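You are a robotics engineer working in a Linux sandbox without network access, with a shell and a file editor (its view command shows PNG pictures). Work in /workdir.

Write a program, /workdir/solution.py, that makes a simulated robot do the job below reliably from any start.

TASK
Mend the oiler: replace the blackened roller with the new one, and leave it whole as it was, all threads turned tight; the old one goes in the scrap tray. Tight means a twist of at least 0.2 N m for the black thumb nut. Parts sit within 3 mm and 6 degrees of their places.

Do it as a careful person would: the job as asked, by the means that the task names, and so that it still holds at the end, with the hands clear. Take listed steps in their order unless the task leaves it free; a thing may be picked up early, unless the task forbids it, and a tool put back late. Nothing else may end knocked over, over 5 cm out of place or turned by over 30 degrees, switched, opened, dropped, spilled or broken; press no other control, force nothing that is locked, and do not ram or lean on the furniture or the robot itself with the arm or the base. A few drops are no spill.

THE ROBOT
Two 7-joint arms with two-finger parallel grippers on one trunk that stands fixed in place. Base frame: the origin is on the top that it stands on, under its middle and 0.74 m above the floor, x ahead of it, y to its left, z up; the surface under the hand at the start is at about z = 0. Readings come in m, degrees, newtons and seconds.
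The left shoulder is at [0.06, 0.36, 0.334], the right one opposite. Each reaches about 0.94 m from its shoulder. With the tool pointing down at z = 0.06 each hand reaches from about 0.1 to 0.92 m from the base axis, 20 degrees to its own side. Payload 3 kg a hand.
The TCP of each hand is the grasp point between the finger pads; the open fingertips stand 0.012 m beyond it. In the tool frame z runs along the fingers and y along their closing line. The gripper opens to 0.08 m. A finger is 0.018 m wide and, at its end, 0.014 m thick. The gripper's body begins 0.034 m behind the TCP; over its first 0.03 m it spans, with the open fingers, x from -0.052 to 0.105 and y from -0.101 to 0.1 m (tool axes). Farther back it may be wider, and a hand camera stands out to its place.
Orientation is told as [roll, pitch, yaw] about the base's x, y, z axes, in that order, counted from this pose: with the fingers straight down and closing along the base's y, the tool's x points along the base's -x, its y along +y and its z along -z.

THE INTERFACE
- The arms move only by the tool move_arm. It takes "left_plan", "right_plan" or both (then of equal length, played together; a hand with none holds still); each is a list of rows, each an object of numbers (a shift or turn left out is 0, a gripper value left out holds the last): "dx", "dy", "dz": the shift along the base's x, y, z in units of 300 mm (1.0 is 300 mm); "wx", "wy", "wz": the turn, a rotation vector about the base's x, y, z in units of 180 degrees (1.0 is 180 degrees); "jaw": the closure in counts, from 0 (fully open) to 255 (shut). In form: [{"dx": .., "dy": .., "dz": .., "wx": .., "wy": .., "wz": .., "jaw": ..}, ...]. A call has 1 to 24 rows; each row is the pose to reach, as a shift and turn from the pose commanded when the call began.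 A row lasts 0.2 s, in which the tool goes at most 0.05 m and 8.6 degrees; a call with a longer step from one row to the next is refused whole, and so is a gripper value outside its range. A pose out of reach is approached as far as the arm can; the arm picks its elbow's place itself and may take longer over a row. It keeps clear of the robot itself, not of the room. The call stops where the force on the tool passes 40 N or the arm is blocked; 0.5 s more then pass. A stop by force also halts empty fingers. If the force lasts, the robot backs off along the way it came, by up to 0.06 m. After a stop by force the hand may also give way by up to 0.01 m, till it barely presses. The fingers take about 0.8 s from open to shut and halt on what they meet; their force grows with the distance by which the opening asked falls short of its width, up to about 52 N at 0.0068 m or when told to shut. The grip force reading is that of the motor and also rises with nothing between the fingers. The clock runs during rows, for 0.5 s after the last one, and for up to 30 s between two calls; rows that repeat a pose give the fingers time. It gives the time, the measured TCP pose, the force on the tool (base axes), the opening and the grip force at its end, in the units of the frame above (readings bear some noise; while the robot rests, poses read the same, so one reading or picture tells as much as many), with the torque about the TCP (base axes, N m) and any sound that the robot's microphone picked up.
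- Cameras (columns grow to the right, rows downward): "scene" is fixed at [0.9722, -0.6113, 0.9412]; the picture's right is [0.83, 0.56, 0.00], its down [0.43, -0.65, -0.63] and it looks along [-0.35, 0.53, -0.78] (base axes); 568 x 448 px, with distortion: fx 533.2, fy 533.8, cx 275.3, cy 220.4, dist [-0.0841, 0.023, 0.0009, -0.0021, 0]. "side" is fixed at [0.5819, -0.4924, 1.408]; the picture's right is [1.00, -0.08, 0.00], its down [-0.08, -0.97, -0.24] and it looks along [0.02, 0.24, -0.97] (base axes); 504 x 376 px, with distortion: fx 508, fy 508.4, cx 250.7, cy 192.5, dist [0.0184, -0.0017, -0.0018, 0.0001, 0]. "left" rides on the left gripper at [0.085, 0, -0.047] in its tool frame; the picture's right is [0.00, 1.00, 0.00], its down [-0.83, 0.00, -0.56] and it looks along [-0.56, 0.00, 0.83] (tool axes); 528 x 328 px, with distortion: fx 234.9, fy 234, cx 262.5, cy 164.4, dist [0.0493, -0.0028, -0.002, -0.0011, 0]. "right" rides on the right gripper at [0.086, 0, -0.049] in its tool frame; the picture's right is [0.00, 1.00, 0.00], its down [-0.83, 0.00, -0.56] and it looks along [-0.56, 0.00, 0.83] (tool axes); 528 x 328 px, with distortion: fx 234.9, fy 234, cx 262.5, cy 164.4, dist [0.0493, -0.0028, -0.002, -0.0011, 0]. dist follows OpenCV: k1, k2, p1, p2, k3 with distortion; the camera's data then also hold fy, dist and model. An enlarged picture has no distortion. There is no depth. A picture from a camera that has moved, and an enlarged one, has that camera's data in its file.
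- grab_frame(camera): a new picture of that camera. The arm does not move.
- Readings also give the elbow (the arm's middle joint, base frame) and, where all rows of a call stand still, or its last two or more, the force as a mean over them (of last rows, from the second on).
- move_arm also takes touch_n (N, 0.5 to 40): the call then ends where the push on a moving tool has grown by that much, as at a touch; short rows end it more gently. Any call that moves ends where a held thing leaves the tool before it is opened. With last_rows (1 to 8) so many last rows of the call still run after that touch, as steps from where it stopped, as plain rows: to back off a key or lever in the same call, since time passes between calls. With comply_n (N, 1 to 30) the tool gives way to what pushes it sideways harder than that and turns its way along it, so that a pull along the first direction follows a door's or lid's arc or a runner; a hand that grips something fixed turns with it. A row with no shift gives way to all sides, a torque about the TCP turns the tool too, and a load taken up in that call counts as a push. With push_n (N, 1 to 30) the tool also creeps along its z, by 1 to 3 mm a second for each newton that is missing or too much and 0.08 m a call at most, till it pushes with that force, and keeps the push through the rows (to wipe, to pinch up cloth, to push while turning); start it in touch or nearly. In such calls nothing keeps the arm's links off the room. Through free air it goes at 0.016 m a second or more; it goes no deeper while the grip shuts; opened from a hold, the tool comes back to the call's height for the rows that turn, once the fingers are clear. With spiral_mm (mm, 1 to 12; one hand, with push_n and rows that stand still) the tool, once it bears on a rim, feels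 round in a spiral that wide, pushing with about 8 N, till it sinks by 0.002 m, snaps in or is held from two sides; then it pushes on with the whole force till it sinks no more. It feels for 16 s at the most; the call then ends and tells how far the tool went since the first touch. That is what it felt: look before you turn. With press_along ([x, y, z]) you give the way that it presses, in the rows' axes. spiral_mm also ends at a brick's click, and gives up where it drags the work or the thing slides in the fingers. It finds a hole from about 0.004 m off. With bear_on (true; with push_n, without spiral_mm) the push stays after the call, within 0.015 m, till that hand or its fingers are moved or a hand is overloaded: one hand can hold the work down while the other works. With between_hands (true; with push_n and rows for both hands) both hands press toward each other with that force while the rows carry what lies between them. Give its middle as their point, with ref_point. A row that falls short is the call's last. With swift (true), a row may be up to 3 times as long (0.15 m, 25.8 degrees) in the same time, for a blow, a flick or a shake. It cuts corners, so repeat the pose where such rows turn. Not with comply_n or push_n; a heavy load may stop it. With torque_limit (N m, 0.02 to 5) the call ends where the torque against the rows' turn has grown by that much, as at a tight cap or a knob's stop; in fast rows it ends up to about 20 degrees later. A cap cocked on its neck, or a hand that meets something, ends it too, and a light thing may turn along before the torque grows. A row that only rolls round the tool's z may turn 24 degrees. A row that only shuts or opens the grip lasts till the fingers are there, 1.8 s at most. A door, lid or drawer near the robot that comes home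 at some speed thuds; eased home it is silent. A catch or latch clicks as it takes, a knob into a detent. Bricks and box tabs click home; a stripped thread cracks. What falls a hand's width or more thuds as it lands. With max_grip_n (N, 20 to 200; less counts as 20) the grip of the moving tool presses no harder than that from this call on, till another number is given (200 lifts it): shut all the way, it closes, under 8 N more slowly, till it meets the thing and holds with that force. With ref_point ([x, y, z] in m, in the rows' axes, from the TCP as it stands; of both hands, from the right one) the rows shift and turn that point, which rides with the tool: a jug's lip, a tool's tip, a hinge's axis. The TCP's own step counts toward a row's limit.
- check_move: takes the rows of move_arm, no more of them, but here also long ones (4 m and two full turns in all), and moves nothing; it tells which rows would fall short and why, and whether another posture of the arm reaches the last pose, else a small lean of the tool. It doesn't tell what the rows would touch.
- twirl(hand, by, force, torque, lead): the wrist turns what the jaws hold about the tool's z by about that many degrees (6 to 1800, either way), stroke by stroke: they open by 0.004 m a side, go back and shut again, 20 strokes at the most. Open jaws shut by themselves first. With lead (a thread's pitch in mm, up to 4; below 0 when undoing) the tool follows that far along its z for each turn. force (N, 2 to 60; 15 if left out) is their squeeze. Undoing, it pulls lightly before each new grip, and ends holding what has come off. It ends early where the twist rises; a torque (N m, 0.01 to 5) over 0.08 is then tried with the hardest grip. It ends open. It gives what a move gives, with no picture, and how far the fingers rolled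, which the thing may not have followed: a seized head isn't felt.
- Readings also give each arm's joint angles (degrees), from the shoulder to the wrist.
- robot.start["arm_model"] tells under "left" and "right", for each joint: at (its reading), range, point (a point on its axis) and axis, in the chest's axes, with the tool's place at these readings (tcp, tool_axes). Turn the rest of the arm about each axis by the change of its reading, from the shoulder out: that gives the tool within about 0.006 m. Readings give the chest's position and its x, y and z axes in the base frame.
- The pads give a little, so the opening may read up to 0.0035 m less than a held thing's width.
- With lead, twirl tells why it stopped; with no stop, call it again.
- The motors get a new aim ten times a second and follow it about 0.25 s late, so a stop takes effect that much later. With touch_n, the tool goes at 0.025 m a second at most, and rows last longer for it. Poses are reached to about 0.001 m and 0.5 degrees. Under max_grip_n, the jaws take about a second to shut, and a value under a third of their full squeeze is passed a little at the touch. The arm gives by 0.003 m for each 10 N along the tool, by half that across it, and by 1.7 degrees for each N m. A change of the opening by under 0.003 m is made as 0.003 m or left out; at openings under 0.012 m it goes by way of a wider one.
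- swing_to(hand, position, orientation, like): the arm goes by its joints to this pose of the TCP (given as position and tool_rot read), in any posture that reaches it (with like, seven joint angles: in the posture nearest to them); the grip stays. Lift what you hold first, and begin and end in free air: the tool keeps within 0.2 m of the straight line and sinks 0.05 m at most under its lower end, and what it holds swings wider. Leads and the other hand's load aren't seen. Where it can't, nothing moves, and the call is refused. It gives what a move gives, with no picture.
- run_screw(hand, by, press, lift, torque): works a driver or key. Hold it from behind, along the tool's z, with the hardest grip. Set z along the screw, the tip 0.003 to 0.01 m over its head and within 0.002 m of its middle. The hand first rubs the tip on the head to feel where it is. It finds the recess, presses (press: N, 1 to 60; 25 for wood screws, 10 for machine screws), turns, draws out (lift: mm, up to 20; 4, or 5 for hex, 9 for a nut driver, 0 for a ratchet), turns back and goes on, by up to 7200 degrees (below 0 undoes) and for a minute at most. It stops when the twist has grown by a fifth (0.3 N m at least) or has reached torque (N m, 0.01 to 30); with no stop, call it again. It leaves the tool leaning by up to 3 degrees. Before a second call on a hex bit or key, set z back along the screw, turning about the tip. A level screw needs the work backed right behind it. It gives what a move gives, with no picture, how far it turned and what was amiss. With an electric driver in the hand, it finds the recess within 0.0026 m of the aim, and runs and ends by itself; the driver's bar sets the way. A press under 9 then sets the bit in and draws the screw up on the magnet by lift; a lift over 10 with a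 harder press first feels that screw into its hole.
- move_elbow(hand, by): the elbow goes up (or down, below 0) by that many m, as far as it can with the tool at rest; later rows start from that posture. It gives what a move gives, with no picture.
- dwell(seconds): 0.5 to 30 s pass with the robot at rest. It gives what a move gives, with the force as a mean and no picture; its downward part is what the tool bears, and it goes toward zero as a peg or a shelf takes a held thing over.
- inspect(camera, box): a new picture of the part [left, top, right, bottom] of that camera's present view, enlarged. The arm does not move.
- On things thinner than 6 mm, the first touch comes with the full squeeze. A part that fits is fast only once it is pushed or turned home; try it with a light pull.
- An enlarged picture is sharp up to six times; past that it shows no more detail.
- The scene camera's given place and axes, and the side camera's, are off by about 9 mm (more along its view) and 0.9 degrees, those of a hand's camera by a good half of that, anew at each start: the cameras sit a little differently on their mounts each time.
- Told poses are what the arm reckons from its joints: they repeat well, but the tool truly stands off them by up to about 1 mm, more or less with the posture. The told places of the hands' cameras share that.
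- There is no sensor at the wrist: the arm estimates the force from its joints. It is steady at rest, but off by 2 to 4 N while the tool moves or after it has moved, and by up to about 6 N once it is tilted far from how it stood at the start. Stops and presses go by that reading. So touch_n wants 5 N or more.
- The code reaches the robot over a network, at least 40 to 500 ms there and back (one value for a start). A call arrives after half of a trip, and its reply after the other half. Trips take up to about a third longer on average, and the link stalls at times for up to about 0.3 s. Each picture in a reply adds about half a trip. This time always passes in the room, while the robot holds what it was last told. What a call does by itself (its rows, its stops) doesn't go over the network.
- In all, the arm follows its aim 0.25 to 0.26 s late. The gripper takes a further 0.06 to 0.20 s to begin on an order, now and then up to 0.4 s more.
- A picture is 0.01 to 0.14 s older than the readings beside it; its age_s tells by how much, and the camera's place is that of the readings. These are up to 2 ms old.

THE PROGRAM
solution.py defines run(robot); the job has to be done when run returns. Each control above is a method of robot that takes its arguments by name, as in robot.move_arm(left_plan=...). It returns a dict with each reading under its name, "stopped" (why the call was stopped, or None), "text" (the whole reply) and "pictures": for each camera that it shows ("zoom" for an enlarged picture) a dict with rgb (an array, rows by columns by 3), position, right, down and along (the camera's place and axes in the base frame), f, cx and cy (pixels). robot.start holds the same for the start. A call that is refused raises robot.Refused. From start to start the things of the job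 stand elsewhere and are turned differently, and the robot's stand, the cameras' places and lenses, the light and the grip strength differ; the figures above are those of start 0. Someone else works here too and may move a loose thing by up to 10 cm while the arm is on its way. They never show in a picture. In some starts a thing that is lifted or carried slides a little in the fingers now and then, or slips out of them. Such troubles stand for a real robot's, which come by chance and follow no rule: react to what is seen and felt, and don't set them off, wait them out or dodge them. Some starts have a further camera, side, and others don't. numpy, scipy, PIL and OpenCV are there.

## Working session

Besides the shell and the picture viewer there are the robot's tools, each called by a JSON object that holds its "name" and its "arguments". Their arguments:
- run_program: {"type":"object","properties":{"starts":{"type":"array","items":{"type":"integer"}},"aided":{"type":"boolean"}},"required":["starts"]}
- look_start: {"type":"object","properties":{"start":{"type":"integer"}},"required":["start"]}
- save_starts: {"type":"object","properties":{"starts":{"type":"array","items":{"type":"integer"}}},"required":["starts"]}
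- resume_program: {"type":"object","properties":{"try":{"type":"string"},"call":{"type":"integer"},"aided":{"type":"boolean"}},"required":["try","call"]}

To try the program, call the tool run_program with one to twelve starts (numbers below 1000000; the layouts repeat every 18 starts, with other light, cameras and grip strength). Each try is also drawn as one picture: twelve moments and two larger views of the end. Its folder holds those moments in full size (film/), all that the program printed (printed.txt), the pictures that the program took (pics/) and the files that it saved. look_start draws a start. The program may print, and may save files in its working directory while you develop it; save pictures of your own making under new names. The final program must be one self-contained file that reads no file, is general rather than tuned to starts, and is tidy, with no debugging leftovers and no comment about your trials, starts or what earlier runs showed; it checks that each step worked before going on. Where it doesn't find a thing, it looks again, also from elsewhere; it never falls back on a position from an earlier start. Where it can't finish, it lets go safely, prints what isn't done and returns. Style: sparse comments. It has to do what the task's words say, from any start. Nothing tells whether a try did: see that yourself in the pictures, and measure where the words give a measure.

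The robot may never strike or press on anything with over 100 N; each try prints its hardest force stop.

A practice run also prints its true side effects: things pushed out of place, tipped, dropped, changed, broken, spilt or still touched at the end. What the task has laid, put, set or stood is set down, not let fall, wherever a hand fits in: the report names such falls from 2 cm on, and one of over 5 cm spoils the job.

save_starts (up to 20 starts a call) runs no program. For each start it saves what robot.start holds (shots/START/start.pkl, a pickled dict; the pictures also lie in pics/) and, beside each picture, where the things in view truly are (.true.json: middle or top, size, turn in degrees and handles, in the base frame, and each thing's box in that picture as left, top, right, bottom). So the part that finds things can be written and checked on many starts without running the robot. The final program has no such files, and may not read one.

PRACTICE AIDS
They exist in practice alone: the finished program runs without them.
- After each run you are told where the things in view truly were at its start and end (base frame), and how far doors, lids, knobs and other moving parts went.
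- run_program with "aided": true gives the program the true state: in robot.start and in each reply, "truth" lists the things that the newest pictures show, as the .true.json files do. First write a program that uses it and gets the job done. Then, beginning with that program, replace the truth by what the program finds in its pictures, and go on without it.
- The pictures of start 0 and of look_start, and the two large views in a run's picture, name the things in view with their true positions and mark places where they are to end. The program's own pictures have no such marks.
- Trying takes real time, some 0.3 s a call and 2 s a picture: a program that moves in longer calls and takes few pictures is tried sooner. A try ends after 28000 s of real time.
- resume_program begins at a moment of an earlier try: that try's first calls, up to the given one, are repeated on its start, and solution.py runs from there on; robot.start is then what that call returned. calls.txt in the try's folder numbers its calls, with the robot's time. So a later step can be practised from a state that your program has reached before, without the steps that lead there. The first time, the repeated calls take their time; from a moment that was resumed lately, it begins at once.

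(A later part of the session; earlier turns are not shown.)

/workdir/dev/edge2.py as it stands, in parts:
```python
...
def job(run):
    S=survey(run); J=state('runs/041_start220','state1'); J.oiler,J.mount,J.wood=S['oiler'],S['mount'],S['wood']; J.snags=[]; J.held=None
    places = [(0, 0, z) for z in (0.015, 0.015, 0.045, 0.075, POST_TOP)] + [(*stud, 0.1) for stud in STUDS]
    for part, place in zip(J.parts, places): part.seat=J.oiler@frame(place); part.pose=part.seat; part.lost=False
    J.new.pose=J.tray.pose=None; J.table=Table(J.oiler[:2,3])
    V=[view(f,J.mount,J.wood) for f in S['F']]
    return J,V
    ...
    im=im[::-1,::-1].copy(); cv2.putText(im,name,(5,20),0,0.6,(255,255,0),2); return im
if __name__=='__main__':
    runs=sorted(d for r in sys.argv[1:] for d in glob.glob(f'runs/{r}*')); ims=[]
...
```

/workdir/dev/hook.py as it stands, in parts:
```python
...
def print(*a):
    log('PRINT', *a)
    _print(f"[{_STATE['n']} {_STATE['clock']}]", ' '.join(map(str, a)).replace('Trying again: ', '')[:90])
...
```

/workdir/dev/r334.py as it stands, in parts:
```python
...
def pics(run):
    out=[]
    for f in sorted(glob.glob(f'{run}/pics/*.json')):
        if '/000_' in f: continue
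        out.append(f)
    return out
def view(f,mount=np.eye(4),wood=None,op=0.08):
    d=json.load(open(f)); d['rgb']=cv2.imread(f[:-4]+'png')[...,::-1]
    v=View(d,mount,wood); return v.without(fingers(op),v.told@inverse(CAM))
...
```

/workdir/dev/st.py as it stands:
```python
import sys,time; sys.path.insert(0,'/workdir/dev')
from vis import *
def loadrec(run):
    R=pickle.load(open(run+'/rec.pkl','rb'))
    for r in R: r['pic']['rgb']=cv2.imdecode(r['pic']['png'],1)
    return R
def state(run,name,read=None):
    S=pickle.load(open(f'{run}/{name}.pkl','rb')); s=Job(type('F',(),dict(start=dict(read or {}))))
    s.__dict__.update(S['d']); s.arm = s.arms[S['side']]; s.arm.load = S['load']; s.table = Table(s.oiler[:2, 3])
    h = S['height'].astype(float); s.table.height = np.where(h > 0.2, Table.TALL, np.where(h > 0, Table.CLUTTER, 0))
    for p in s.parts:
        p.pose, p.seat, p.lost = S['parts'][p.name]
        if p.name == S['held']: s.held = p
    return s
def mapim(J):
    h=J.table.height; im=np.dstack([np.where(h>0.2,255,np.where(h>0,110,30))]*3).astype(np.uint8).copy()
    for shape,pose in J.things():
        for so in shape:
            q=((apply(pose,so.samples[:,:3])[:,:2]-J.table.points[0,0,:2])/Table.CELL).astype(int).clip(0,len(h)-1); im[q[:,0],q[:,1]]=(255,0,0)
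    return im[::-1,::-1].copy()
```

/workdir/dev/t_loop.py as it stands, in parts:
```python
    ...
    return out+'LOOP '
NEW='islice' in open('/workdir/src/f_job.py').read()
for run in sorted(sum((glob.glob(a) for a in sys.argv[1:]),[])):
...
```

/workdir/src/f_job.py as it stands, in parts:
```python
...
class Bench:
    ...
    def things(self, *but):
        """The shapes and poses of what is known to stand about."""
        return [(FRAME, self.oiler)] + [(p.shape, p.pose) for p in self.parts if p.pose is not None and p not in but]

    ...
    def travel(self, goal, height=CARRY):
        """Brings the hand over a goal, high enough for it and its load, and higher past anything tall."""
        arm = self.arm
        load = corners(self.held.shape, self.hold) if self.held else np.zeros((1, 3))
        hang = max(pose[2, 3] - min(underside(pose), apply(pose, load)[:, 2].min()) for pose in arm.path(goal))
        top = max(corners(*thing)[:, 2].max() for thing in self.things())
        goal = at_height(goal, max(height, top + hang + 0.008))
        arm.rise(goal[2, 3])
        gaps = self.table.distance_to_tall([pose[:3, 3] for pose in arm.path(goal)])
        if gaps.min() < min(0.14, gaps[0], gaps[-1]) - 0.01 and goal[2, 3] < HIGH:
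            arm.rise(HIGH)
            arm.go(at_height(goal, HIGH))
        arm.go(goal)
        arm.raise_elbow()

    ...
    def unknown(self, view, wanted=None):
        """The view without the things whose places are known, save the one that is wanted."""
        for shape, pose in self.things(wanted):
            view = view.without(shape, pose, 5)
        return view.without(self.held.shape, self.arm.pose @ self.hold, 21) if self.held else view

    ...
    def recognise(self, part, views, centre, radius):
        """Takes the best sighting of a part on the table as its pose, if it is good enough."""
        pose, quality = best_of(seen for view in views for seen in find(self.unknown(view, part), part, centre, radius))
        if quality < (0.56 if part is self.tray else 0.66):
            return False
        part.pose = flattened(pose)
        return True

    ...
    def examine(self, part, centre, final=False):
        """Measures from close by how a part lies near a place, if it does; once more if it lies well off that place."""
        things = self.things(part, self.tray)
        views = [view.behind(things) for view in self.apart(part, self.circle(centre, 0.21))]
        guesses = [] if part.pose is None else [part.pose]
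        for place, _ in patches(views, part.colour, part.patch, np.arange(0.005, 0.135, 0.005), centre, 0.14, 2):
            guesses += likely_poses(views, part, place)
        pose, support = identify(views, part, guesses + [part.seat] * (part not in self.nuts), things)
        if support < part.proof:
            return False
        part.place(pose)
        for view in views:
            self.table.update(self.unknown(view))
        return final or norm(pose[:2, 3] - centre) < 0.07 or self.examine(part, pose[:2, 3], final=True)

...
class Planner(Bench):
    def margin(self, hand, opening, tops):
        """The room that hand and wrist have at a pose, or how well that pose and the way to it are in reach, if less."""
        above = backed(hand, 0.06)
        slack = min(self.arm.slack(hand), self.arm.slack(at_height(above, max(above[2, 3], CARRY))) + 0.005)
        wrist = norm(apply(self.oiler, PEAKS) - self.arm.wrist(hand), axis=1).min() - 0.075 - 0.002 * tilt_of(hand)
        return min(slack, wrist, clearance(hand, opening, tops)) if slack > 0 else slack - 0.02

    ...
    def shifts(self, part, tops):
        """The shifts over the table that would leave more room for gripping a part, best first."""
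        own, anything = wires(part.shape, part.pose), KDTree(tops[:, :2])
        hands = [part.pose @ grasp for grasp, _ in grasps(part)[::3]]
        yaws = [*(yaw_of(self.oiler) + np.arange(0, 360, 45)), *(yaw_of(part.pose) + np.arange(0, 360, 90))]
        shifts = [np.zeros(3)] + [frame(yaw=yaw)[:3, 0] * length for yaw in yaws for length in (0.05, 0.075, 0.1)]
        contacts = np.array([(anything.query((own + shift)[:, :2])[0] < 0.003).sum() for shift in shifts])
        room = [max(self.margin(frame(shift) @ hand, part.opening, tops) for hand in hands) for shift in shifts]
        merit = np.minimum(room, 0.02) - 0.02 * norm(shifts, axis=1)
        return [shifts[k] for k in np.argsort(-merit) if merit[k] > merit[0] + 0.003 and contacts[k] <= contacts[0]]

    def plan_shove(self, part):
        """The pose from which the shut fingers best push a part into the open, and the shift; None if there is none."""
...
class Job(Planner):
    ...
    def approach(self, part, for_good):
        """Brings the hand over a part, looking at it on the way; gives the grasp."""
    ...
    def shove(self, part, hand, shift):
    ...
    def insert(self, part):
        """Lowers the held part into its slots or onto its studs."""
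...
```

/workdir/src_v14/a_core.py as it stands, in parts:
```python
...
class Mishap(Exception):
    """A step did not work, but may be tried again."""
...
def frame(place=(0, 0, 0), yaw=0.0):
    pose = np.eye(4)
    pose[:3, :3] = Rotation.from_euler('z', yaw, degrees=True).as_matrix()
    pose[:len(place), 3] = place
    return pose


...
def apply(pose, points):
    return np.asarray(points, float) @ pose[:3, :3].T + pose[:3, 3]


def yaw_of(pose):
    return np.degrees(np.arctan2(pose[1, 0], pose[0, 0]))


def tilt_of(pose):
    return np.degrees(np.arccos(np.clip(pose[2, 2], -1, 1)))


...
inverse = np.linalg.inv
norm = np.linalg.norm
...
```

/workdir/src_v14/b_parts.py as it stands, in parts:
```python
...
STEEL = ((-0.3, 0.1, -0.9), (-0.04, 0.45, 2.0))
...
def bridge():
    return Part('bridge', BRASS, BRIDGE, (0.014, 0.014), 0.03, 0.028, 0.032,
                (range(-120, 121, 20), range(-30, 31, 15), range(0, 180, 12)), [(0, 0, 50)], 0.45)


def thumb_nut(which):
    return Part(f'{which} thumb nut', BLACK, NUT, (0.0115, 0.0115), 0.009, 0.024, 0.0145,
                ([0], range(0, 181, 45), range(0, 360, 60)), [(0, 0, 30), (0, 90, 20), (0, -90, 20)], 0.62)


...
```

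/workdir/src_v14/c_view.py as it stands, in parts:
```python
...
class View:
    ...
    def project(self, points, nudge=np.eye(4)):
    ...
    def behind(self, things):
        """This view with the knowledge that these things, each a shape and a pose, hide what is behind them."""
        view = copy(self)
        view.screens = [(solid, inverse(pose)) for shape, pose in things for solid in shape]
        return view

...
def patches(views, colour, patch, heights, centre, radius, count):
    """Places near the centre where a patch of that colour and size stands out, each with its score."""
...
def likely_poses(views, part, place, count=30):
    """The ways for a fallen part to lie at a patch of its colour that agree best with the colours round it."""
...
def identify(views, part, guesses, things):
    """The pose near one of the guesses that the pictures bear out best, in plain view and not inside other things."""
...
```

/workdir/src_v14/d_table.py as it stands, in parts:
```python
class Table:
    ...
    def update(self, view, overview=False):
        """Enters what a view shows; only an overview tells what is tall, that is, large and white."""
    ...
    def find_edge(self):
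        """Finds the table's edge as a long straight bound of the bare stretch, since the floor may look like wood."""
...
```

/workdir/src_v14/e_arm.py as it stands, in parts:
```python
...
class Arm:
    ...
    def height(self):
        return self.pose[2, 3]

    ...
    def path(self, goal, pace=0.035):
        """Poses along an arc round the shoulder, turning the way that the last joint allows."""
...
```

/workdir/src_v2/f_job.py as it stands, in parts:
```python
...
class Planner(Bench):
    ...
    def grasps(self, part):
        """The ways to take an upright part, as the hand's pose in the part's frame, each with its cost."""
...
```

{"name": "run_program", "arguments": {"starts": [399,400,401,402,403,404,405,406,407,408,409,410]}}

```text
start 399: the program ran to its end; ended at 984 s after 487 calls; force stops 0; side effects: none; picture: runs/064_start399/film.png
truly, at the start (base frame, m): new roller middle [0.351, 0.293, 0.015], turned 75.0 degrees; yellow upper roller middle [0.6, 0.145, 0.06], turned -180.0 degrees; red wick bar middle [0.6, 0.145, 0.082], turned -180.0 degrees; oiler bridge middle [0.6, 0.145, 0.115], turned 180.0 degrees; black thumb nut middle [0.657, 0.163, 0.107], turned -180.0 degrees; black thumb nut middle [0.543, 0.127, 0.107], turned -180.0 degrees; blackened roller middle [0.6, 0.145, 0.03], turned -180.0 degrees; scrap tray top [0.419, 0.05, 0.004], turned -178.0 degrees; oiler leaflet middle [0.608, -0.196, 0.133], turned 170.0 degrees; scrap tray middle [0.419, 0.05, 0.015], turned -178.0 degrees; wooden roller rest middle [0.447, 0.318, 0.016], turned -150.0 degrees; grey parts tray middle [0.865, 0.075, 0.008], turned -180.0 degrees
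truly, at the end (base frame, m): new roller middle [0.6, 0.145, 0.03], turned 0.0 degrees; yellow upper roller middle [0.601, 0.145, 0.06], turned -180.0 degrees; red wick bar middle [0.602, 0.145, 0.082], turned -180.0 degrees; oiler bridge middle [0.6, 0.145, 0.115], turned -180.0 degrees; black thumb nut middle [0.657, 0.163, 0.107], turned -61.0 degrees; black thumb nut middle [0.543, 0.127, 0.107], turned -127.0 degrees; blackened roller middle [0.411, 0.048, 0.019], turned 1.0 degrees; scrap tray top [0.419, 0.05, 0.004], turned -178.0 degrees; scrap tray middle [0.419, 0.05, 0.015], turned -178.0 degrees; wooden roller rest middle [0.447, 0.318, 0.016], turned -150.0 degrees; oiler leaflet middle [0.608, -0.196, 0.133], turned 170.0 degrees; grey parts tray middle [0.865, 0.075, 0.008], turned -180.0 degrees
Trying again: the new roller is no longer seen in its place
Trying again: the part slipped out of the fingers

start 400: the program ran to its end; ended at 748 s after 406 calls; force stops 0; side effects: none; picture: runs/064_start400/film.png
truly, at the start (base frame, m): new roller middle [0.56, -0.07, 0.015], turned -165.0 degrees; yellow upper roller middle [0.6, -0.145, 0.06], turned 0.0 degrees; oiler bridge middle [0.6, -0.145, 0.115], turned 0.0 degrees; black thumb nut middle [0.543, -0.163, 0.107], turned 0.0 degrees; black thumb nut middle [0.657, -0.127, 0.107], turned 0.0 degrees; blackened roller middle [0.6, -0.145, 0.03], turned 0.0 degrees; scrap tray top [0.865, -0.03, 0.004], turned 0.0 degrees; oiler leaflet middle [0.475, 0.226, 0.133], turned -10.0 degrees; grey parts tray middle [0.335, -0.075, 0.008], turned 0.0 degrees
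truly, at the end (base frame, m): new roller middle [0.6, -0.145, 0.03], turned 180.0 degrees; yellow upper roller middle [0.6, -0.145, 0.06], turned 0.0 degrees; oiler bridge middle [0.6, -0.145, 0.115], turned 0.0 degrees; black thumb nut middle [0.543, -0.163, 0.107], turned 11.0 degrees; black thumb nut middle [0.657, -0.127, 0.107], turned 80.0 degrees; blackened roller middle [0.856, -0.028, 0.019], turned -180.0 degrees; scrap tray top [0.865, -0.03, 0.004], turned 0.0 degrees; grey parts tray middle [0.335, -0.075, 0.008], turned 0.0 degrees; wooden roller rest middle [0.84, -0.16, 0.016], turned 0.0 degrees; oiler leaflet middle [0.475, 0.226, 0.133], turned -10.0 degrees
Trying again: the blackened roller is no longer seen in its place

start 401: the program ran to its end; ended at 799 s after 433 calls; force stops 0; side effects: none; picture: runs/064_start401/film.png
truly, at the start (base frame, m): new roller middle [0.641, -0.248, 0.015], turned 148.0 degrees; yellow upper roller middle [0.5, -0.145, 0.06], turned 0.0 degrees; red wick bar middle [0.5, -0.145, 0.082], turned 0.0 degrees; oiler bridge middle [0.5, -0.145, 0.115], turned 0.0 degrees; black thumb nut middle [0.443, -0.163, 0.107], turned 0.0 degrees; black thumb nut middle [0.557, -0.127, 0.107], turned 0.0 degrees; blackened roller middle [0.5, -0.145, 0.03], turned 0.0 degrees; scrap tray top [0.765, -0.03, 0.004], turned 0.0 degrees; oiler leaflet middle [0.395, 0.24, 0.133], turned 9.0 degrees; scrap tray middle [0.765, -0.03, 0.015], turned 0.0 degrees; wooden roller rest middle [0.74, -0.16, 0.016], turned 0.0 degrees
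truly, at the end (base frame, m): new roller middle [0.5, -0.145, 0.03], turned 0.0 degrees; yellow upper roller middle [0.5, -0.145, 0.06], turned 0.0 degrees; red wick bar middle [0.5, -0.145, 0.082], turned 0.0 degrees; oiler bridge middle [0.5, -0.144, 0.115], turned 0.0 degrees; black thumb nut middle [0.443, -0.163, 0.107], turned 41.0 degrees; black thumb nut middle [0.557, -0.127, 0.107], turned 171.0 degrees; blackened roller middle [0.765, -0.029, 0.019], turned 0.0 degrees; scrap tray top [0.765, -0.03, 0.004], turned 0.0 degrees; grey parts tray middle [0.235, -0.075, 0.008], turned 0.0 degrees; wooden roller rest middle [0.74, -0.16, 0.016], turned 0.0 degrees
Trying again: the part slipped out of the fingers
Trying again: the part slipped out of the fingers

start 402: the program ran to its end; ended at 777 s after 408 calls; force stops 0; side effects: none; picture: runs/064_start402/film.png
truly, at the start (base frame, m): new roller middle [0.582, -0.203, 0.015], turned 5.0 degrees; yellow upper roller middle [0.5, -0.145, 0.06], turned 0.0 degrees; oiler bridge middle [0.5, -0.145, 0.115], turned 0.0 degrees; black thumb nut middle [0.443, -0.163, 0.107], turned 0.0 degrees; black thumb nut middle [0.557, -0.127, 0.107], turned 0.0 degrees; blackened roller middle [0.5, -0.145, 0.03], turned 0.0 degrees; scrap tray top [0.765, -0.03, 0.004], turned 0.0 degrees; oiler leaflet middle [0.505, 0.209, 0.133], turned -4.0 degrees
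truly, at the end (base frame, m): new roller middle [0.5, -0.145, 0.03], turned 0.0 degrees; yellow upper roller middle [0.5, -0.145, 0.06], turned 0.0 degrees; oiler bridge middle [0.5, -0.145, 0.115], turned 0.0 degrees; black thumb nut middle [0.443, -0.163, 0.107], turned 7.0 degrees; black thumb nut middle [0.557, -0.127, 0.107], turned -10.0 degrees; blackened roller middle [0.754, -0.029, 0.019], turned 0.0 degrees; scrap tray top [0.765, -0.03, 0.004], turned 0.0 degrees; grey parts tray middle [0.235, -0.075, 0.008], turned 0.0 degrees; wooden roller rest middle [0.74, -0.16, 0.016], turned 0.0 degrees; oiler leaflet middle [0.505, 0.209, 0.133], turned -4.0 degrees

start 403: the program ran to its end; ended at 800 s after 436 calls; force stops 0; side effects: none; picture: runs/064_start403/film.png
truly, at the start (base frame, m): new roller middle [0.677, -0.231, 0.015], turned -145.0 degrees; yellow upper roller middle [0.6, -0.145, 0.06], turned 0.0 degrees; oiler bridge middle [0.6, -0.145, 0.115], turned 0.0 degrees; black thumb nut middle [0.543, -0.163, 0.107], turned 0.0 degrees; black thumb nut middle [0.657, -0.127, 0.107], turned 0.0 degrees; blackened roller middle [0.6, -0.145, 0.03], turned 0.0 degrees; scrap tray top [0.865, -0.03, 0.004], turned 0.0 degrees; oiler leaflet middle [0.662, 0.199, 0.133], turned 10.0 degrees; scrap tray middle [0.865, -0.03, 0.015], turned 0.0 degrees; grey parts tray middle [0.335, -0.075, 0.008], turned 0.0 degrees
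truly, at the end (base frame, m): new roller middle [0.601, -0.145, 0.03], turned 180.0 degrees; yellow upper roller middle [0.6, -0.145, 0.06], turned 0.0 degrees; red wick bar middle [0.599, -0.145, 0.082], turned 0.0 degrees; oiler bridge middle [0.601, -0.145, 0.115], turned 0.0 degrees; black thumb nut middle [0.543, -0.163, 0.107], turned 162.0 degrees; black thumb nut middle [0.657, -0.127, 0.107], turned -10.0 degrees; blackened roller middle [0.865, -0.028, 0.019], turned 0.0 degrees; scrap tray top [0.865, -0.03, 0.004], turned 0.0 degrees; grey parts tray middle [0.335, -0.075, 0.008], turned 0.0 degrees; wooden roller rest middle [0.84, -0.16, 0.016], turned 0.0 degrees; oiler leaflet middle [0.662, 0.199, 0.133], turned 10.0 degrees

start 404: the program ran to its end; ended at 917 s after 423 calls; force stops 0; side effects: none; picture: runs/064_start404/film.png
truly, at the start (base frame, m): new roller middle [0.581, -0.211, 0.015], turned -11.0 degrees; yellow upper roller middle [0.55, -0.145, 0.06], turned 0.0 degrees; oiler bridge middle [0.55, -0.145, 0.115], turned 0.0 degrees; black thumb nut middle [0.493, -0.163, 0.107], turned 0.0 degrees; black thumb nut middle [0.607, -0.127, 0.107], turned 0.0 degrees; blackened roller middle [0.55, -0.145, 0.03], turned 0.0 degrees; scrap tray top [0.815, -0.03, 0.004], turned 0.0 degrees; oiler leaflet middle [0.465, 0.169, 0.133], turned 0.0 degrees; grey parts tray middle [0.285, -0.075, 0.008], turned 0.0 degrees
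truly, at the end (base frame, m): new roller middle [0.55, -0.145, 0.03], turned -180.0 degrees; yellow upper roller middle [0.55, -0.145, 0.06], turned 0.0 degrees; oiler bridge middle [0.551, -0.146, 0.115], turned 0.0 degrees; black thumb nut middle [0.493, -0.163, 0.107], turned -27.0 degrees; black thumb nut middle [0.607, -0.127, 0.107], turned 81.0 degrees; blackened roller middle [0.804, -0.03, 0.019], turned 0.0 degrees; scrap tray top [0.815, -0.03, 0.004], turned 0.0 degrees; grey parts tray middle [0.285, -0.075, 0.008], turned 0.0 degrees; oiler leaflet middle [0.465, 0.169, 0.133], turned 0.0 degrees; wooden roller rest middle [0.79, -0.16, 0.016], turned 0.0 degrees
Trying again: the part slipped out of the fingers

start 405: the program ran to its end; ended at 943 s after 419 calls; force stops 0; side effects: none; picture: runs/064_start405/film.png
truly, at the start (base frame, m): new roller middle [0.575, -0.063, 0.015], turned 143.0 degrees; yellow upper roller middle [0.5, -0.145, 0.06], turned 0.0 degrees; oiler bridge middle [0.5, -0.145, 0.115], turned 0.0 degrees; black thumb nut middle [0.443, -0.163, 0.107], turned 0.0 degrees; black thumb nut middle [0.557, -0.127, 0.107], turned 0.0 degrees; blackened roller middle [0.5, -0.145, 0.03], turned 0.0 degrees; scrap tray top [0.765, -0.03, 0.004], turned 0.0 degrees; oiler leaflet middle [0.518, 0.227, 0.133], turned 11.0 degrees; scrap tray middle [0.765, -0.03, 0.015], turned 0.0 degrees
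truly, at the end (base frame, m): new roller middle [0.5, -0.145, 0.03], turned 0.0 degrees; yellow upper roller middle [0.5, -0.145, 0.06], turned 0.0 degrees; red wick bar middle [0.5, -0.145, 0.082], turned 0.0 degrees; oiler bridge middle [0.499, -0.145, 0.115], turned 0.0 degrees; black thumb nut middle [0.443, -0.163, 0.107], turned -112.0 degrees; black thumb nut middle [0.557, -0.127, 0.107], turned 49.0 degrees; blackened roller middle [0.765, -0.029, 0.019], turned 0.0 degrees; scrap tray top [0.765, -0.03, 0.004], turned 0.0 degrees; grey parts tray middle [0.235, -0.075, 0.008], turned 0.0 degrees; wooden roller rest middle [0.74, -0.16, 0.016], turned 0.0 degrees; oiler leaflet middle [0.518, 0.227, 0.133], turned 11.0 degrees

start 406: the program ran to its end; ended at 709 s after 381 calls; force stops 0; side effects: none; picture: runs/064_start406/film.png
truly, at the start (base frame, m): new roller middle [0.608, -0.248, 0.015], turned -175.0 degrees; yellow upper roller middle [0.5, -0.145, 0.06], turned 0.0 degrees; red wick bar middle [0.5, -0.145, 0.082], turned 0.0 degrees; oiler bridge middle [0.5, -0.145, 0.115], turned 0.0 degrees; black thumb nut middle [0.443, -0.163, 0.107], turned 0.0 degrees; black thumb nut middle [0.557, -0.127, 0.107], turned 0.0 degrees; blackened roller middle [0.5, -0.145, 0.03], turned 0.0 degrees; scrap tray top [0.765, -0.03, 0.004], turned 0.0 degrees; oiler leaflet middle [0.422, 0.22, 0.133], turned 14.0 degrees; scrap tray middle [0.765, -0.03, 0.015], turned 0.0 degrees
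truly, at the end (base frame, m): new roller middle [0.5, -0.145, 0.03], turned -180.0 degrees; yellow upper roller middle [0.499, -0.145, 0.06], turned 0.0 degrees; red wick bar middle [0.5, -0.145, 0.082], turned 0.0 degrees; oiler bridge middle [0.499, -0.145, 0.115], turned 0.0 degrees; black thumb nut middle [0.443, -0.163, 0.107], turned 73.0 degrees; black thumb nut middle [0.557, -0.127, 0.107], turned -7.0 degrees; blackened roller middle [0.754, -0.028, 0.019], turned 0.0 degrees; scrap tray top [0.765, -0.03, 0.004], turned 0.0 degrees; grey parts tray middle [0.235, -0.075, 0.008], turned 0.0 degrees; wooden roller rest middle [0.74, -0.16, 0.016], turned 0.0 degrees; oiler leaflet middle [0.422, 0.22, 0.133], turned 14.0 degrees

start 407: the program ran to its end; ended at 625 s after 235 calls; force stops 0; side effects: none; picture: runs/064_start407/film.png
truly, at the start (base frame, m): new roller middle [0.727, -0.219, 0.015], turned 24.0 degrees; yellow upper roller middle [0.45, -0.145, 0.06], turned 0.0 degrees; oiler bridge middle [0.45, -0.145, 0.115], turned 0.0 degrees; black thumb nut middle [0.393, -0.163, 0.107], turned 0.0 degrees; black thumb nut middle [0.507, -0.127, 0.107], turned 0.0 degrees; blackened roller middle [0.45, -0.145, 0.03], turned 0.0 degrees; scrap tray top [0.715, -0.03, 0.004], turned 0.0 degrees; scrap tray middle [0.715, -0.03, 0.015], turned 0.0 degrees; oiler leaflet middle [0.333, 0.175, 0.133], turned 2.0 degrees; wooden roller rest middle [0.722, -0.153, 0.016], turned -3.0 degrees
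truly, at the end (base frame, m): new roller middle [0.727, -0.219, 0.015], turned 24.0 degrees; yellow upper roller middle [0.45, -0.145, 0.06], turned 0.0 degrees; red wick bar middle [0.45, -0.145, 0.082], turned 0.0 degrees; oiler bridge middle [0.493, -0.215, 0.025], turned 27.0 degrees; black thumb nut middle [0.493, -0.264, 0.007], turned -179.0 degrees; black thumb nut middle [0.584, -0.235, 0.007], turned -124.0 degrees; blackened roller middle [0.45, -0.145, 0.03], turned 0.0 degrees; scrap tray top [0.715, -0.03, 0.004], turned 0.0 degrees; oiler leaflet middle [0.333, 0.175, 0.133], turned 2.0 degrees; grey parts tray middle [0.185, -0.075, 0.008], turned 0.0 degrees; wooden roller rest middle [0.722, -0.153, 0.016], turned -3.0 degrees; scrap tray middle [0.715, -0.03, 0.015], turned 0.0 degrees
Trying again: the part slipped out of the fingers
Trying again: the part slipped out of the fingers
Stopped, as the bridge was not found. Not done: take off the bridge, take off the wick bar, take off the yellow roller, scrap the blackened roller, put in the new roller, put in the yellow roller, put in the wick bar, put in the bridge, fasten the second thumb nut, fasten the first thumb nut

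start 408: the program ran to its end; ended at 797 s after 423 calls; force stops 0; side effects: none; picture: runs/064_start408/film.png
truly, at the start (base frame, m): new roller middle [0.818, -0.334, 0.015], turned -119.0 degrees; yellow upper roller middle [0.6, -0.145, 0.06], turned 0.0 degrees; oiler bridge middle [0.6, -0.145, 0.115], turned 0.0 degrees; black thumb nut middle [0.543, -0.163, 0.107], turned 0.0 degrees; black thumb nut middle [0.657, -0.127, 0.107], turned 0.0 degrees; blackened roller middle [0.6, -0.145, 0.03], turned 0.0 degrees; scrap tray top [0.865, -0.03, 0.004], turned 0.0 degrees; oiler leaflet middle [0.672, 0.222, 0.133], turned -20.0 degrees; grey parts tray middle [0.335, -0.075, 0.008], turned 0.0 degrees
truly, at the end (base frame, m): new roller middle [0.6, -0.145, 0.03], turned 180.0 degrees; yellow upper roller middle [0.6, -0.145, 0.06], turned 0.0 degrees; oiler bridge middle [0.599, -0.145, 0.115], turned 0.0 degrees; black thumb nut middle [0.543, -0.163, 0.107], turned 163.0 degrees; black thumb nut middle [0.657, -0.127, 0.107], turned 82.0 degrees; blackened roller middle [0.864, -0.029, 0.019], turned 0.0 degrees; scrap tray top [0.865, -0.03, 0.004], turned 0.0 degrees; grey parts tray middle [0.335, -0.075, 0.008], turned 0.0 degrees; wooden roller rest middle [0.741, -0.294, 0.016], turned 14.0 degrees
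Trying again: the blackened roller is no longer seen in its place

start 409: the program ran to its end; ended at 841 s after 419 calls; force stops 0; side effects: none; picture: runs/064_start409/film.png
truly, at the start (base frame, m): new roller middle [0.632, -0.064, 0.015], turned 31.0 degrees; yellow upper roller middle [0.6, -0.145, 0.06], turned 0.0 degrees; red wick bar middle [0.6, -0.145, 0.082], turned 0.0 degrees; oiler bridge middle [0.6, -0.145, 0.115], turned 0.0 degrees; black thumb nut middle [0.543, -0.163, 0.107], turned 0.0 degrees; black thumb nut middle [0.657, -0.127, 0.107], turned 0.0 degrees; blackened roller middle [0.6, -0.145, 0.03], turned 0.0 degrees; scrap tray top [0.865, -0.03, 0.004], turned 0.0 degrees; oiler leaflet middle [0.674, 0.2, 0.133], turned -1.0 degrees; grey parts tray middle [0.335, -0.075, 0.008], turned 0.0 degrees
truly, at the end (base frame, m): new roller middle [0.6, -0.145, 0.03], turned 0.0 degrees; yellow upper roller middle [0.6, -0.145, 0.06], turned 0.0 degrees; oiler bridge middle [0.601, -0.145, 0.115], turned 0.0 degrees; black thumb nut middle [0.543, -0.163, 0.107], turned 10.0 degrees; black thumb nut middle [0.657, -0.127, 0.107], turned 79.0 degrees; blackened roller middle [0.855, -0.028, 0.019], turned -180.0 degrees; scrap tray top [0.865, -0.03, 0.004], turned 0.0 degrees; grey parts tray middle [0.335, -0.075, 0.008], turned 0.0 degrees; wooden roller rest middle [0.84, -0.16, 0.016], turned 0.0 degrees; oiler leaflet middle [0.674, 0.2, 0.133], turned -1.0 degrees

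start 410: the program ran to its end; ended at 781 s after 387 calls; force stops 0; side effects: none; picture: runs/064_start410/film.png
truly, at the start (base frame, m): new roller middle [0.578, 0.226, 0.015], turned -126.0 degrees; yellow upper roller middle [0.495, 0.15, 0.06], turned 90.0 degrees; red wick bar middle [0.495, 0.15, 0.082], turned 90.0 degrees; oiler bridge middle [0.495, 0.15, 0.115], turned 90.0 degrees; black thumb nut middle [0.513, 0.093, 0.107], turned 90.0 degrees; black thumb nut middle [0.477, 0.207, 0.107], turned 90.0 degrees; blackened roller middle [0.495, 0.15, 0.03], turned 90.0 degrees; scrap tray top [0.38, 0.415, 0.004], turned 90.0 degrees; scrap tray middle [0.38, 0.415, 0.015], turned 90.0 degrees; wooden roller rest middle [0.51, 0.39, 0.016], turned 90.0 degrees; grey parts tray middle [0.425, -0.115, 0.008], turned 90.0 degrees
truly, at the end (base frame, m): new roller middle [0.495, 0.15, 0.03], turned -90.0 degrees; yellow upper roller middle [0.495, 0.15, 0.06], turned 90.0 degrees; red wick bar middle [0.495, 0.15, 0.082], turned 90.0 degrees; oiler bridge middle [0.495, 0.149, 0.115], turned 90.0 degrees; black thumb nut middle [0.513, 0.093, 0.107], turned 131.0 degrees; black thumb nut middle [0.477, 0.207, 0.107], turned -126.0 degrees; blackened roller middle [0.379, 0.414, 0.019], turned 90.0 degrees; scrap tray top [0.38, 0.415, 0.004], turned 90.0 degrees; grey parts tray middle [0.425, -0.115, 0.008], turned 90.0 degrees; oiler leaflet middle [0.166, 0.026, 0.133], turned 92.0 degrees; wooden roller rest middle [0.51, 0.39, 0.016], turned 90.0 degrees
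Trying again: the part slipped out of the fingers
```

```bash
cd /workdir; python3 - <<'E'
import sys; sys.path.insert(0,'/workdir/dev')
from r334 import *
F=pics('runs/064_start407')
out=[]
for i,f in enumerate(F):
    h=(view(f).told@inverse(CAM))[:3,3]; out.append(f"{i}:{f.split('/')[-1][:3]}({h[0]:.2f},{h[1]:.2f},{h[2]:.2f})")
print(' '.join(out[9:48]))
E
```

```text
9:067(0.50,-0.27,0.16) 10:108(0.58,-0.24,0.17) 11:128(0.45,-0.15,0.21) 12:130(0.45,-0.15,0.21) 13:132(0.45,-0.15,0.21) 14:135(0.45,-0.15,0.21) 15:151(0.54,-0.22,0.21) 16:153(0.54,-0.23,0.21) 17:155(0.54,-0.23,0.21) 18:157(0.54,-0.22,0.21) 19:161(0.54,-0.23,0.36) 20:163(0.54,-0.23,0.36) 21:165(0.54,-0.22,0.36) 22:167(0.54,-0.22,0.36) 23:169(0.47,-0.15,0.21) 24:172(0.47,-0.15,0.21) 25:174(0.47,-0.15,0.21) 26:176(0.47,-0.15,0.21) 27:179(0.75,-0.17,0.21) 28:181(0.75,-0.17,0.21) 29:183(0.75,-0.17,0.21) 30:186(0.75,-0.17,0.21) 31:188(0.43,-0.16,0.21) 32:190(0.43,-0.16,0.21) 33:193(0.43,-0.16,0.21) 34:196(0.43,-0.16,0.21) 35:200(0.39,0.12,0.30) 36:202(0.39,0.12,0.30) 37:205(0.39,0.12,0.30) 38:207(0.39,0.12,0.30) 39:211(0.45,-0.14,0.36) 40:213(0.45,-0.14,0.36) 41:216(0.45,-0.15,0.36) 42:219(0.45,-0.15,0.36) 43:221(0.60,-0.40,0.36) 44:223(0.60,-0.39,0.36) 45:226(0.60,-0.39,0.36) 46:228(0.60,-0.40,0.36) 47:230(0.49,-0.19,0.21)
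```

View /workdir/runs/064_start407/film.png

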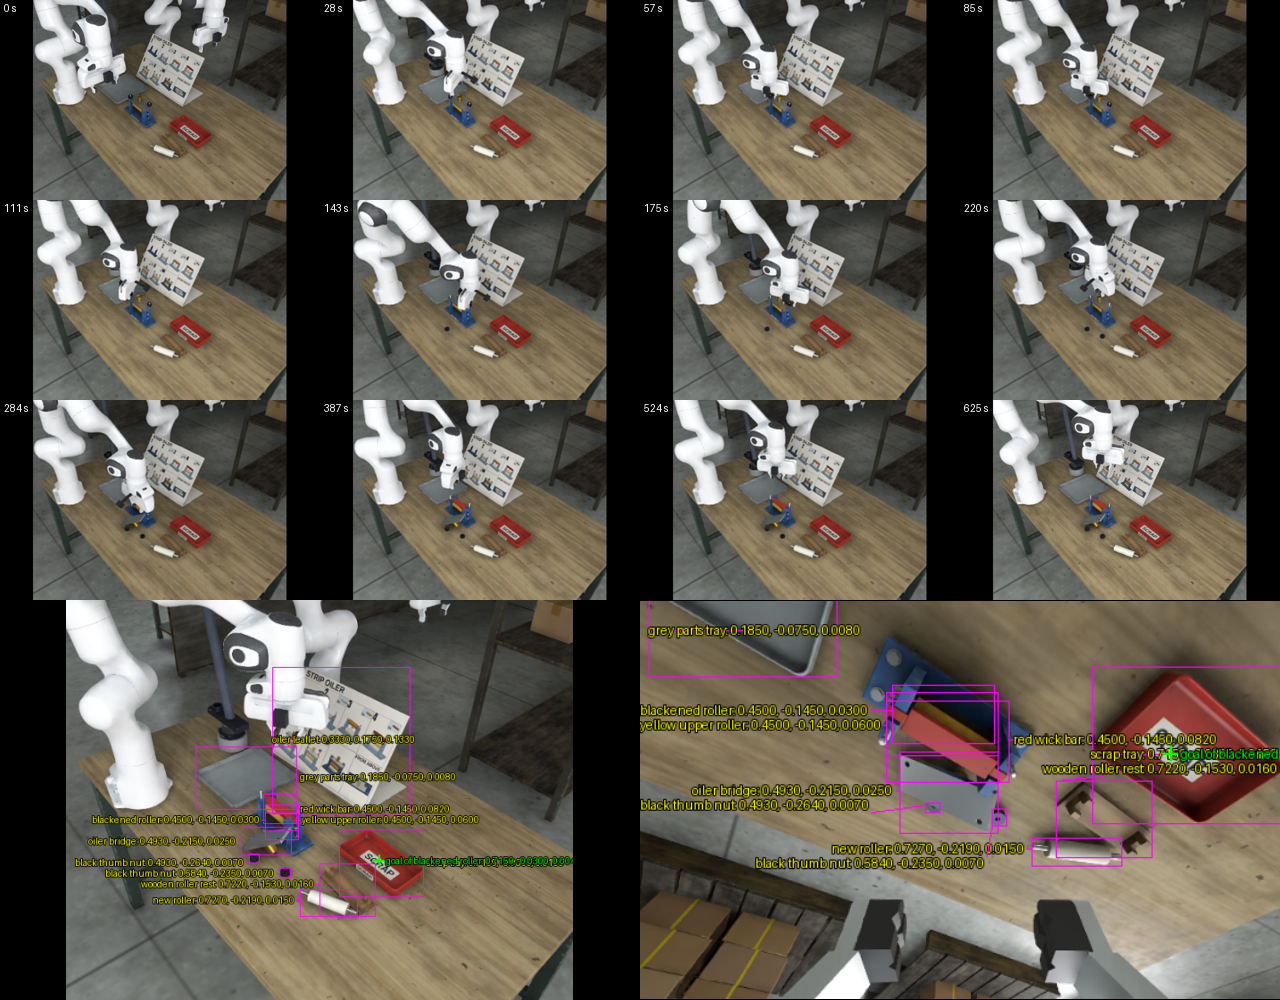

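```bash
cd /workdir; python3 - <<'E'
import sys; sys.path.insert(0,'/workdir/dev')
from r334 import *
F=pics('runs/064_start407'); ims=[]
for i,c in [(k,(0.45,-0.145,0.11)) for k in (11,12,13,14)]+[(k,(0.493,-0.215,0.025)) for k in (15,16,17,18)]:
    v=view(F[i]); p=v.project(np.array(c)); W=200 if i<15 else 160
    im=cv2.resize(cv2.getRectSubPix(v.rgb,(W,W),tuple(map(float,p))),(380,380),interpolation=cv2.INTER_CUBIC).clip(0,255)
    ims.append((255*(im/255)**0.7).astype(np.uint8))
cv2.imwrite('/tmp/a.png',np.vstack([np.hstack(ims[:4]),np.hstack(ims[4:])])[...,::-1])
E
```

```text
(no output)
```

View /tmp/a.png

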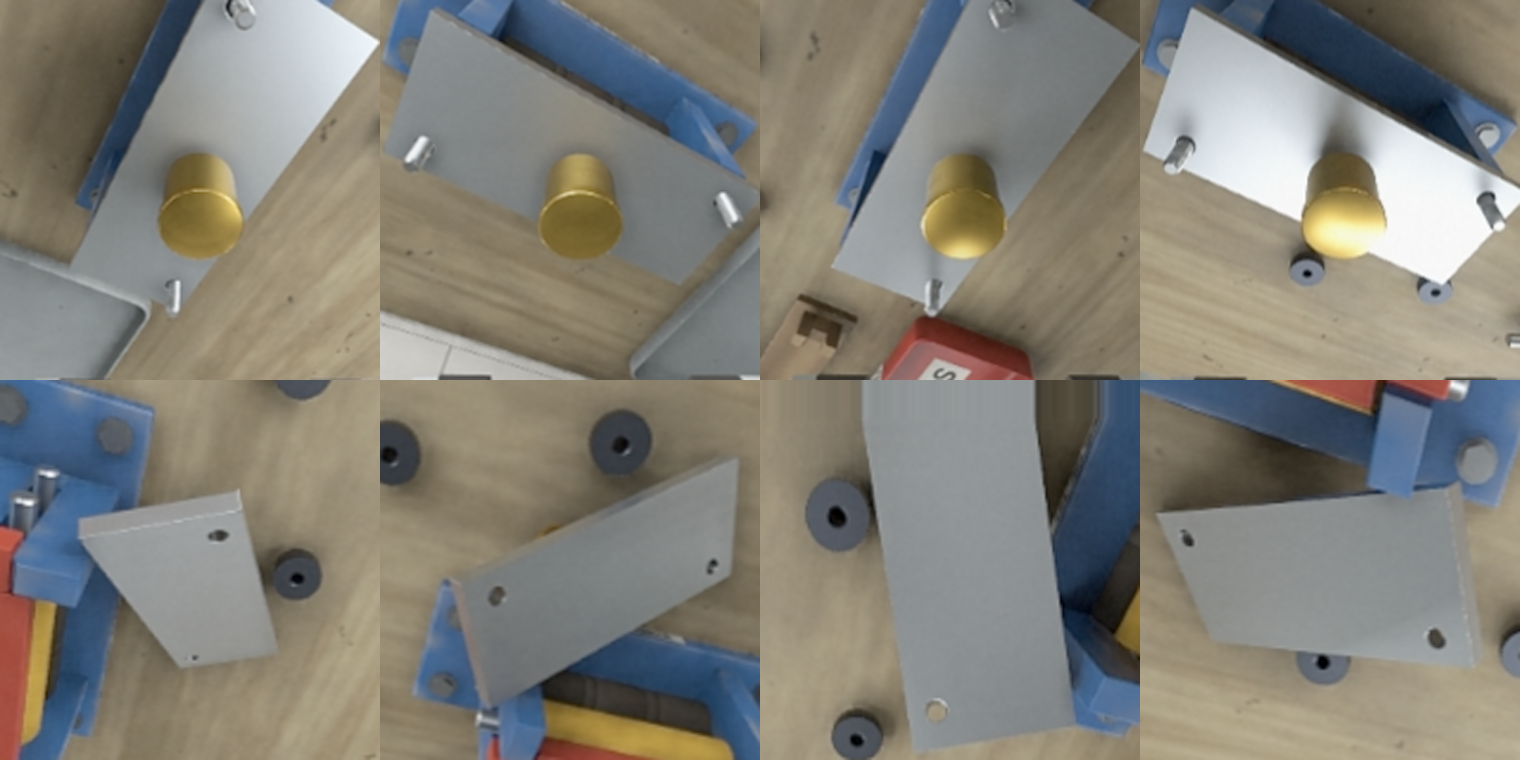

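```bash
cd /workdir; cat > dev/r407.py <<'E'
import sys; sys.path.insert(0,'/workdir/dev')
from edge2 import *
RUN='runs/064_start407'
def job407():
    J,V=job(RUN); J.arm=J.arms['right']
    for p in (J.tray,J.new): assert J.recognise(p,V[:4],J.oiler[:2,3],0.5)
    for v in V[:4]: J.table.update(J.unknown(v),overview=True)
    J.table.find_edge()
    J.nuts[0].pose=frame((0.493,-0.264)); J.nuts[1].pose=frame((0.584,-0.235))
    return J
def plate(part): return replace(part,colour=STEEL,patch=(0.06,0.026),middle=0.004,falls=(range(140,221,20),range(-45,46,15),[0]))
if __name__=='__main__':
    J=job407(); F=pics(RUN); J.bridge.pose=None; things=J.things(J.bridge,J.tray)
    for k in range(15,len(F)-3,4):
        V=[view(f,J.mount,J.wood,0.04).behind(things) for f in F[k:k+4]]; h=(V[0].told@inverse(CAM))[:3,3]
        if h[2]>0.33: continue
        P=plate(J.bridge); t0=time.time(); out=[]
        for place,score in patches(V,P.colour,P.patch,np.arange(0.005,0.135,0.005),h[:2],0.14,2):
            pose,s=identify(V,J.bridge,likely_poses(V,P,place),things)
            out.append(f'patch {place[:3,3].round(3)} {score:.2f} -> {apply(pose,(0,0,0.023)).round(3)} tilt {tilt_of(pose):.0f} s {s:.2f}')
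        print(k,h[:2].round(2),' | '.join(out),round(time.time()-t0))
E
OMP_NUM_THREADS=1 python3 dev/r407.py
```

```text
15 [ 0.54 -0.22] patch [ 0.497 -0.214  0.05 ] 0.63 -> [ 0.493 -0.215  0.025] tilt 147 s 0.81 | patch [ 0.557 -0.346  0.13 ] 0.21 -> [ 0.551 -0.352  0.109] tilt 145 s 0.31 13
23 [ 0.47 -0.15] patch [ 0.496 -0.21   0.06 ] 0.62 -> [ 0.508 -0.203  0.044] tilt 158 s 0.35 | patch [ 0.354 -0.106  0.095] 0.24 -> [ 0.345 -0.139  0.093] tilt 153 s 0.35 14
27 [ 0.75 -0.17] patch [ 0.718 -0.219  0.01 ] 0.48 -> [ 0.748 -0.218  0.017] tilt 143 s -0.63 | patch [ 0.718 -0.029  0.015] 0.31 -> [ 0.749 -0.02   0.032] tilt 139 s 0.04 16
31 [ 0.43 -0.16] patch [ 0.491 -0.208  0.065] 0.60 -> [ 0.495 -0.209  0.04 ] tilt 162 s 0.41 | patch [ 0.311 -0.116  0.06 ] 0.33 -> [ 0.302 -0.074  0.062] tilt 143 s 0.36 16
35 [0.39 0.12] patch [ 0.271 -0.008  0.02 ] 0.34 -> [ 0.265 -0.057  0.024] tilt 146 s 0.18 | patch [0.337 0.102 0.005] 0.34 -> [ 0.318  0.114 -0.   ] tilt 150 s -1.04 16
47 [ 0.49 -0.19] patch [ 0.497 -0.214  0.055] 0.66 -> [ 0.493 -0.215  0.026] tilt 147 s 0.81 | patch [ 0.377 -0.116  0.105] 0.22 -> [ 0.367 -0.158  0.103] tilt 156 s 0.27 17
51 [ 0.39 -0.11] patch [ 0.273 -0.134  0.015] 0.51 -> [ 0.271 -0.175  0.017] tilt 150 s -0.16 | patch [ 0.467 -0.212  0.055] 0.48 -> [ 0.5   -0.209  0.035] tilt 161 s 0.47 16
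63 [ 0.44 -0.11] patch [ 0.491 -0.206  0.065] 0.56 -> [ 0.483 -0.217  0.044] tilt 149 s 0.36 | patch [ 0.327 -0.1    0.075] 0.30 -> [ 0.322 -0.086  0.063] tilt 168 s 0.32 17
```

```bash
cd /workdir; python3 - <<'E'
p='src/b_parts.py'; s=open(p).read()
old='''def thumb_nut(which):'''
new='''def overturned_bridge():
    return replace(bridge(), colour=STEEL, patch=(0.06, 0.026), middle=0.004, proof=0.6,
                   falls=(range(140, 221, 20), range(-36, 37, 12), [0]))


def thumb_nut(which):'''
assert s.count(old)==1; open(p,'w').write(s.replace(old,new))

p='src/f_job.py'; s=open(p).read()
old='''        guesses = [] if part.pose is None else [part.pose]
        for place, _ in patches(views, part.colour, part.patch, np.arange(0.005, 0.135, 0.005), centre, 0.14, 2):
            guesses += likely_poses(views, part, place)
        pose, support = identify(views, part, guesses + [part.seat] * (part not in self.nuts), things)
        if support < part.proof:
            return False
        part.place(pose)
'''
new='''        known = [part.pose] * (part.pose is not None) + [part.seat] * (part not in self.nuts)
        looks = [(part, np.arange(0.005, 0.135, 0.005))] + [(overturned_bridge(), [0.043])] * (part is self.bridge)
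        for look, heights in looks:
            places = patches(views, look.colour, look.patch, heights, centre, 0.14, 2)
            guesses = [guess for place, _ in places for guess in likely_poses(views, look, place)]
            pose, support = identify(views, part, known + guesses, things)
            if support >= look.proof:
                break
        else:
            return False
        part.place(pose)
'''
assert s.count(old)==1; s=s.replace(old,new)
old='''        """The shifts over the table that would leave more room for gripping a part, best first."""
'''
new='''        """The shifts over the table that would leave more room for gripping a part, or roll it over, best first."""
'''
assert s.count(old)==1; s=s.replace(old,new)
old='''        room = [max(self.margin(frame(shift) @ hand, part.opening, tops) for hand in hands) for shift in shifts]
'''
new='''        if hands:
            room = [max(self.margin(frame(shift) @ hand, part.opening, tops) for hand in hands) for shift in shifts]
        else:
            room = [min(anything.query((own + shift)[:, :2])[0].min(), 0.02)
                    - 0.05 * (abs(shift @ part.pose[:3, 1]) <= 0.6 * norm(shift)) for shift in shifts]
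'''
assert s.count(old)==1; s=s.replace(old,new)
old='''        arm = self.arm
        grasp = self.approach(part, for_good)
'''
new='''        arm = self.arm
        if not (part.on_table or grasps(part)) and (push := self.plan_shove(part)):
            self.shove(part, *push)
            raise Mishap(f'the {part.name} first had to be pushed over')
        grasp = self.approach(part, for_good)
'''
assert s.count(old)==1; s=s.replace(old,new)
open(p,'w').write(s)
E
cat > dev/t407.py <<'E'
import sys; sys.path.insert(0,'/workdir/dev')
from r407 import *
J=job407(); F=pics(RUN); keep=None
for k in range(15,len(F)-3,4):
    V=[view(f,J.mount,J.wood,0.04) for f in F[k:k+4]]; h=(V[0].told@inverse(CAM))[:3,3]
    if h[2]>0.33: continue
    J.circle=lambda c,hh:V; J.bridge.pose=frame((0.54,-0.225,0.13)); J.bridge.lost=True; t0=time.time()
    ok=J.examine(J.bridge,h[:2],True)
    print(k,h[:2].round(2),ok,apply(J.bridge.pose,(0,0,0.023)).round(3),round(tilt_of(J.bridge.pose)),round(time.time()-t0))
    if k==15:
        t0=time.time(); print('grasps',len(grasps(J.bridge))); push=J.plan_shove(J.bridge)
        print('push',push and (fmt(push[0]),push[1].round(3)),round(time.time()-t0))
        pickle.dump(dict(d={k:v for k,v in J.__dict__.items() if k in('oiler','wood','mount','snags','hold')},side='right',load=None,held=None,height=J.table.height.astype(np.float16),parts={p.name:(p.pose,p.seat,p.lost or p is J.bridge) for p in J.parts}),open('/workdir/dev/s407.pkl','wb'))
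E
OMP_NUM_THREADS=1 python3 dev/t407.py; grep grab_frame runs/064_start407/calls.txt | sed -n 14,17p
```

```text
15 [ 0.54 -0.22] True [ 0.493 -0.215  0.025] 147 28
grasps 0
push ([595.53, -180.77, 18.13, 0.0, 32.63, -44.89], array([-0.089, -0.045,  0.   ])) 30
23 [ 0.47 -0.15] False [ 0.54  -0.225  0.153] 0 27
27 [ 0.75 -0.17] False [ 0.54  -0.225  0.153] 0 19
31 [ 0.43 -0.16] True [ 0.493 -0.216  0.025] 148 35
35 [0.39 0.12] False [ 0.54  -0.225  0.153] 0 39
47 [ 0.49 -0.19] True [ 0.493 -0.215  0.026] 147 26
51 [ 0.39 -0.11] False [ 0.54  -0.225  0.153] 0 34
63 [ 0.44 -0.11] False [ 0.54  -0.225  0.153] 0 34
104 242.8 s grab_frame
106 246.1 s grab_frame
120 289.4 s grab_frame
122 292.7 s grab_frame
```

```bash
cd /workdir; cat > dev/t407b.py <<'E'
import sys; sys.path.insert(0,'/workdir/dev')
from r407 import *
J=job407(); F=pics(RUN); J.bridge.pose=None; things=J.things(J.bridge,J.tray)
def one(k):
    V=[view(f,J.mount,J.wood,0.04).behind(things) for f in F[k:k+4]]; h=(V[0].told@inverse(CAM))[:3,3]; out=[]
    for patch,falls in (((0.06,0.026),(range(140,221,20),range(-36,37,12),[0])),((0.06,0.026),(range(140,221,20),range(-36,37,12),(-12,0,12))),((0.06,0.026),(range(150,211,15),(-34,-17,0,17,34),range(-18,19,6)))):
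        P=replace(overturned_bridge(),patch=patch,falls=falls)
        pl=sorted(patches(V,P.colour,P.patch,[0.043],h[:2],0.14,2),key=lambda p:norm(p[0][:2,3]-(0.495,-0.214)))[0]
        pose,s=identify(V,J.bridge,likely_poses(V,P,pl[0]),things); out.append(f'{s:.2f}/{tilt_of(pose):.0f}')
    return f'{k} {pl[0][:2,3].round(3)} {yaw_of(pl[0]):.0f} '+' '.join(out)
with Pool(2) as p: print(*p.map(one,(15,23,31,47,51,63)),sep='\n')
E
OMP_NUM_THREADS=1 OPENBLAS_NUM_THREADS=1 python3 dev/t407b.py; cat dev/cases.py; sed -n 112,120p runs/064_start407/calls.txt | tr '\n' ';'
```

```text
15 [ 0.497 -0.212] 30 0.81/147 0.81/147 0.81/147
23 [ 0.49  -0.222] 0 0.33/149 0.79/148 0.80/147
31 [ 0.489 -0.22 ] 7 0.82/148 0.82/147 0.36/170
47 [ 0.491 -0.216] 22 0.81/147 0.81/147 0.82/147
51 [ 0.469 -0.218] 0 0.54/151 0.54/151 0.50/150
63 [ 0.491 -0.218] 0 0.37/153 0.37/153 0.48/150
_CASES = [('/workdir/runs/055_start367/state5.pkl', 5, 310, 6), ('/workdir/runs/055_start371/state5.pkl', 5, 303, 6)]
112 274.3 s move_arm;113 277.7 s move_arm;114 279.0 s move_arm;115 280.4 s move_arm;116 283.1 s move_arm;117 284.4 s move_arm;118 285.8 s move_arm;119 289.2 s move_arm;120 289.4 s grab_frame;
```

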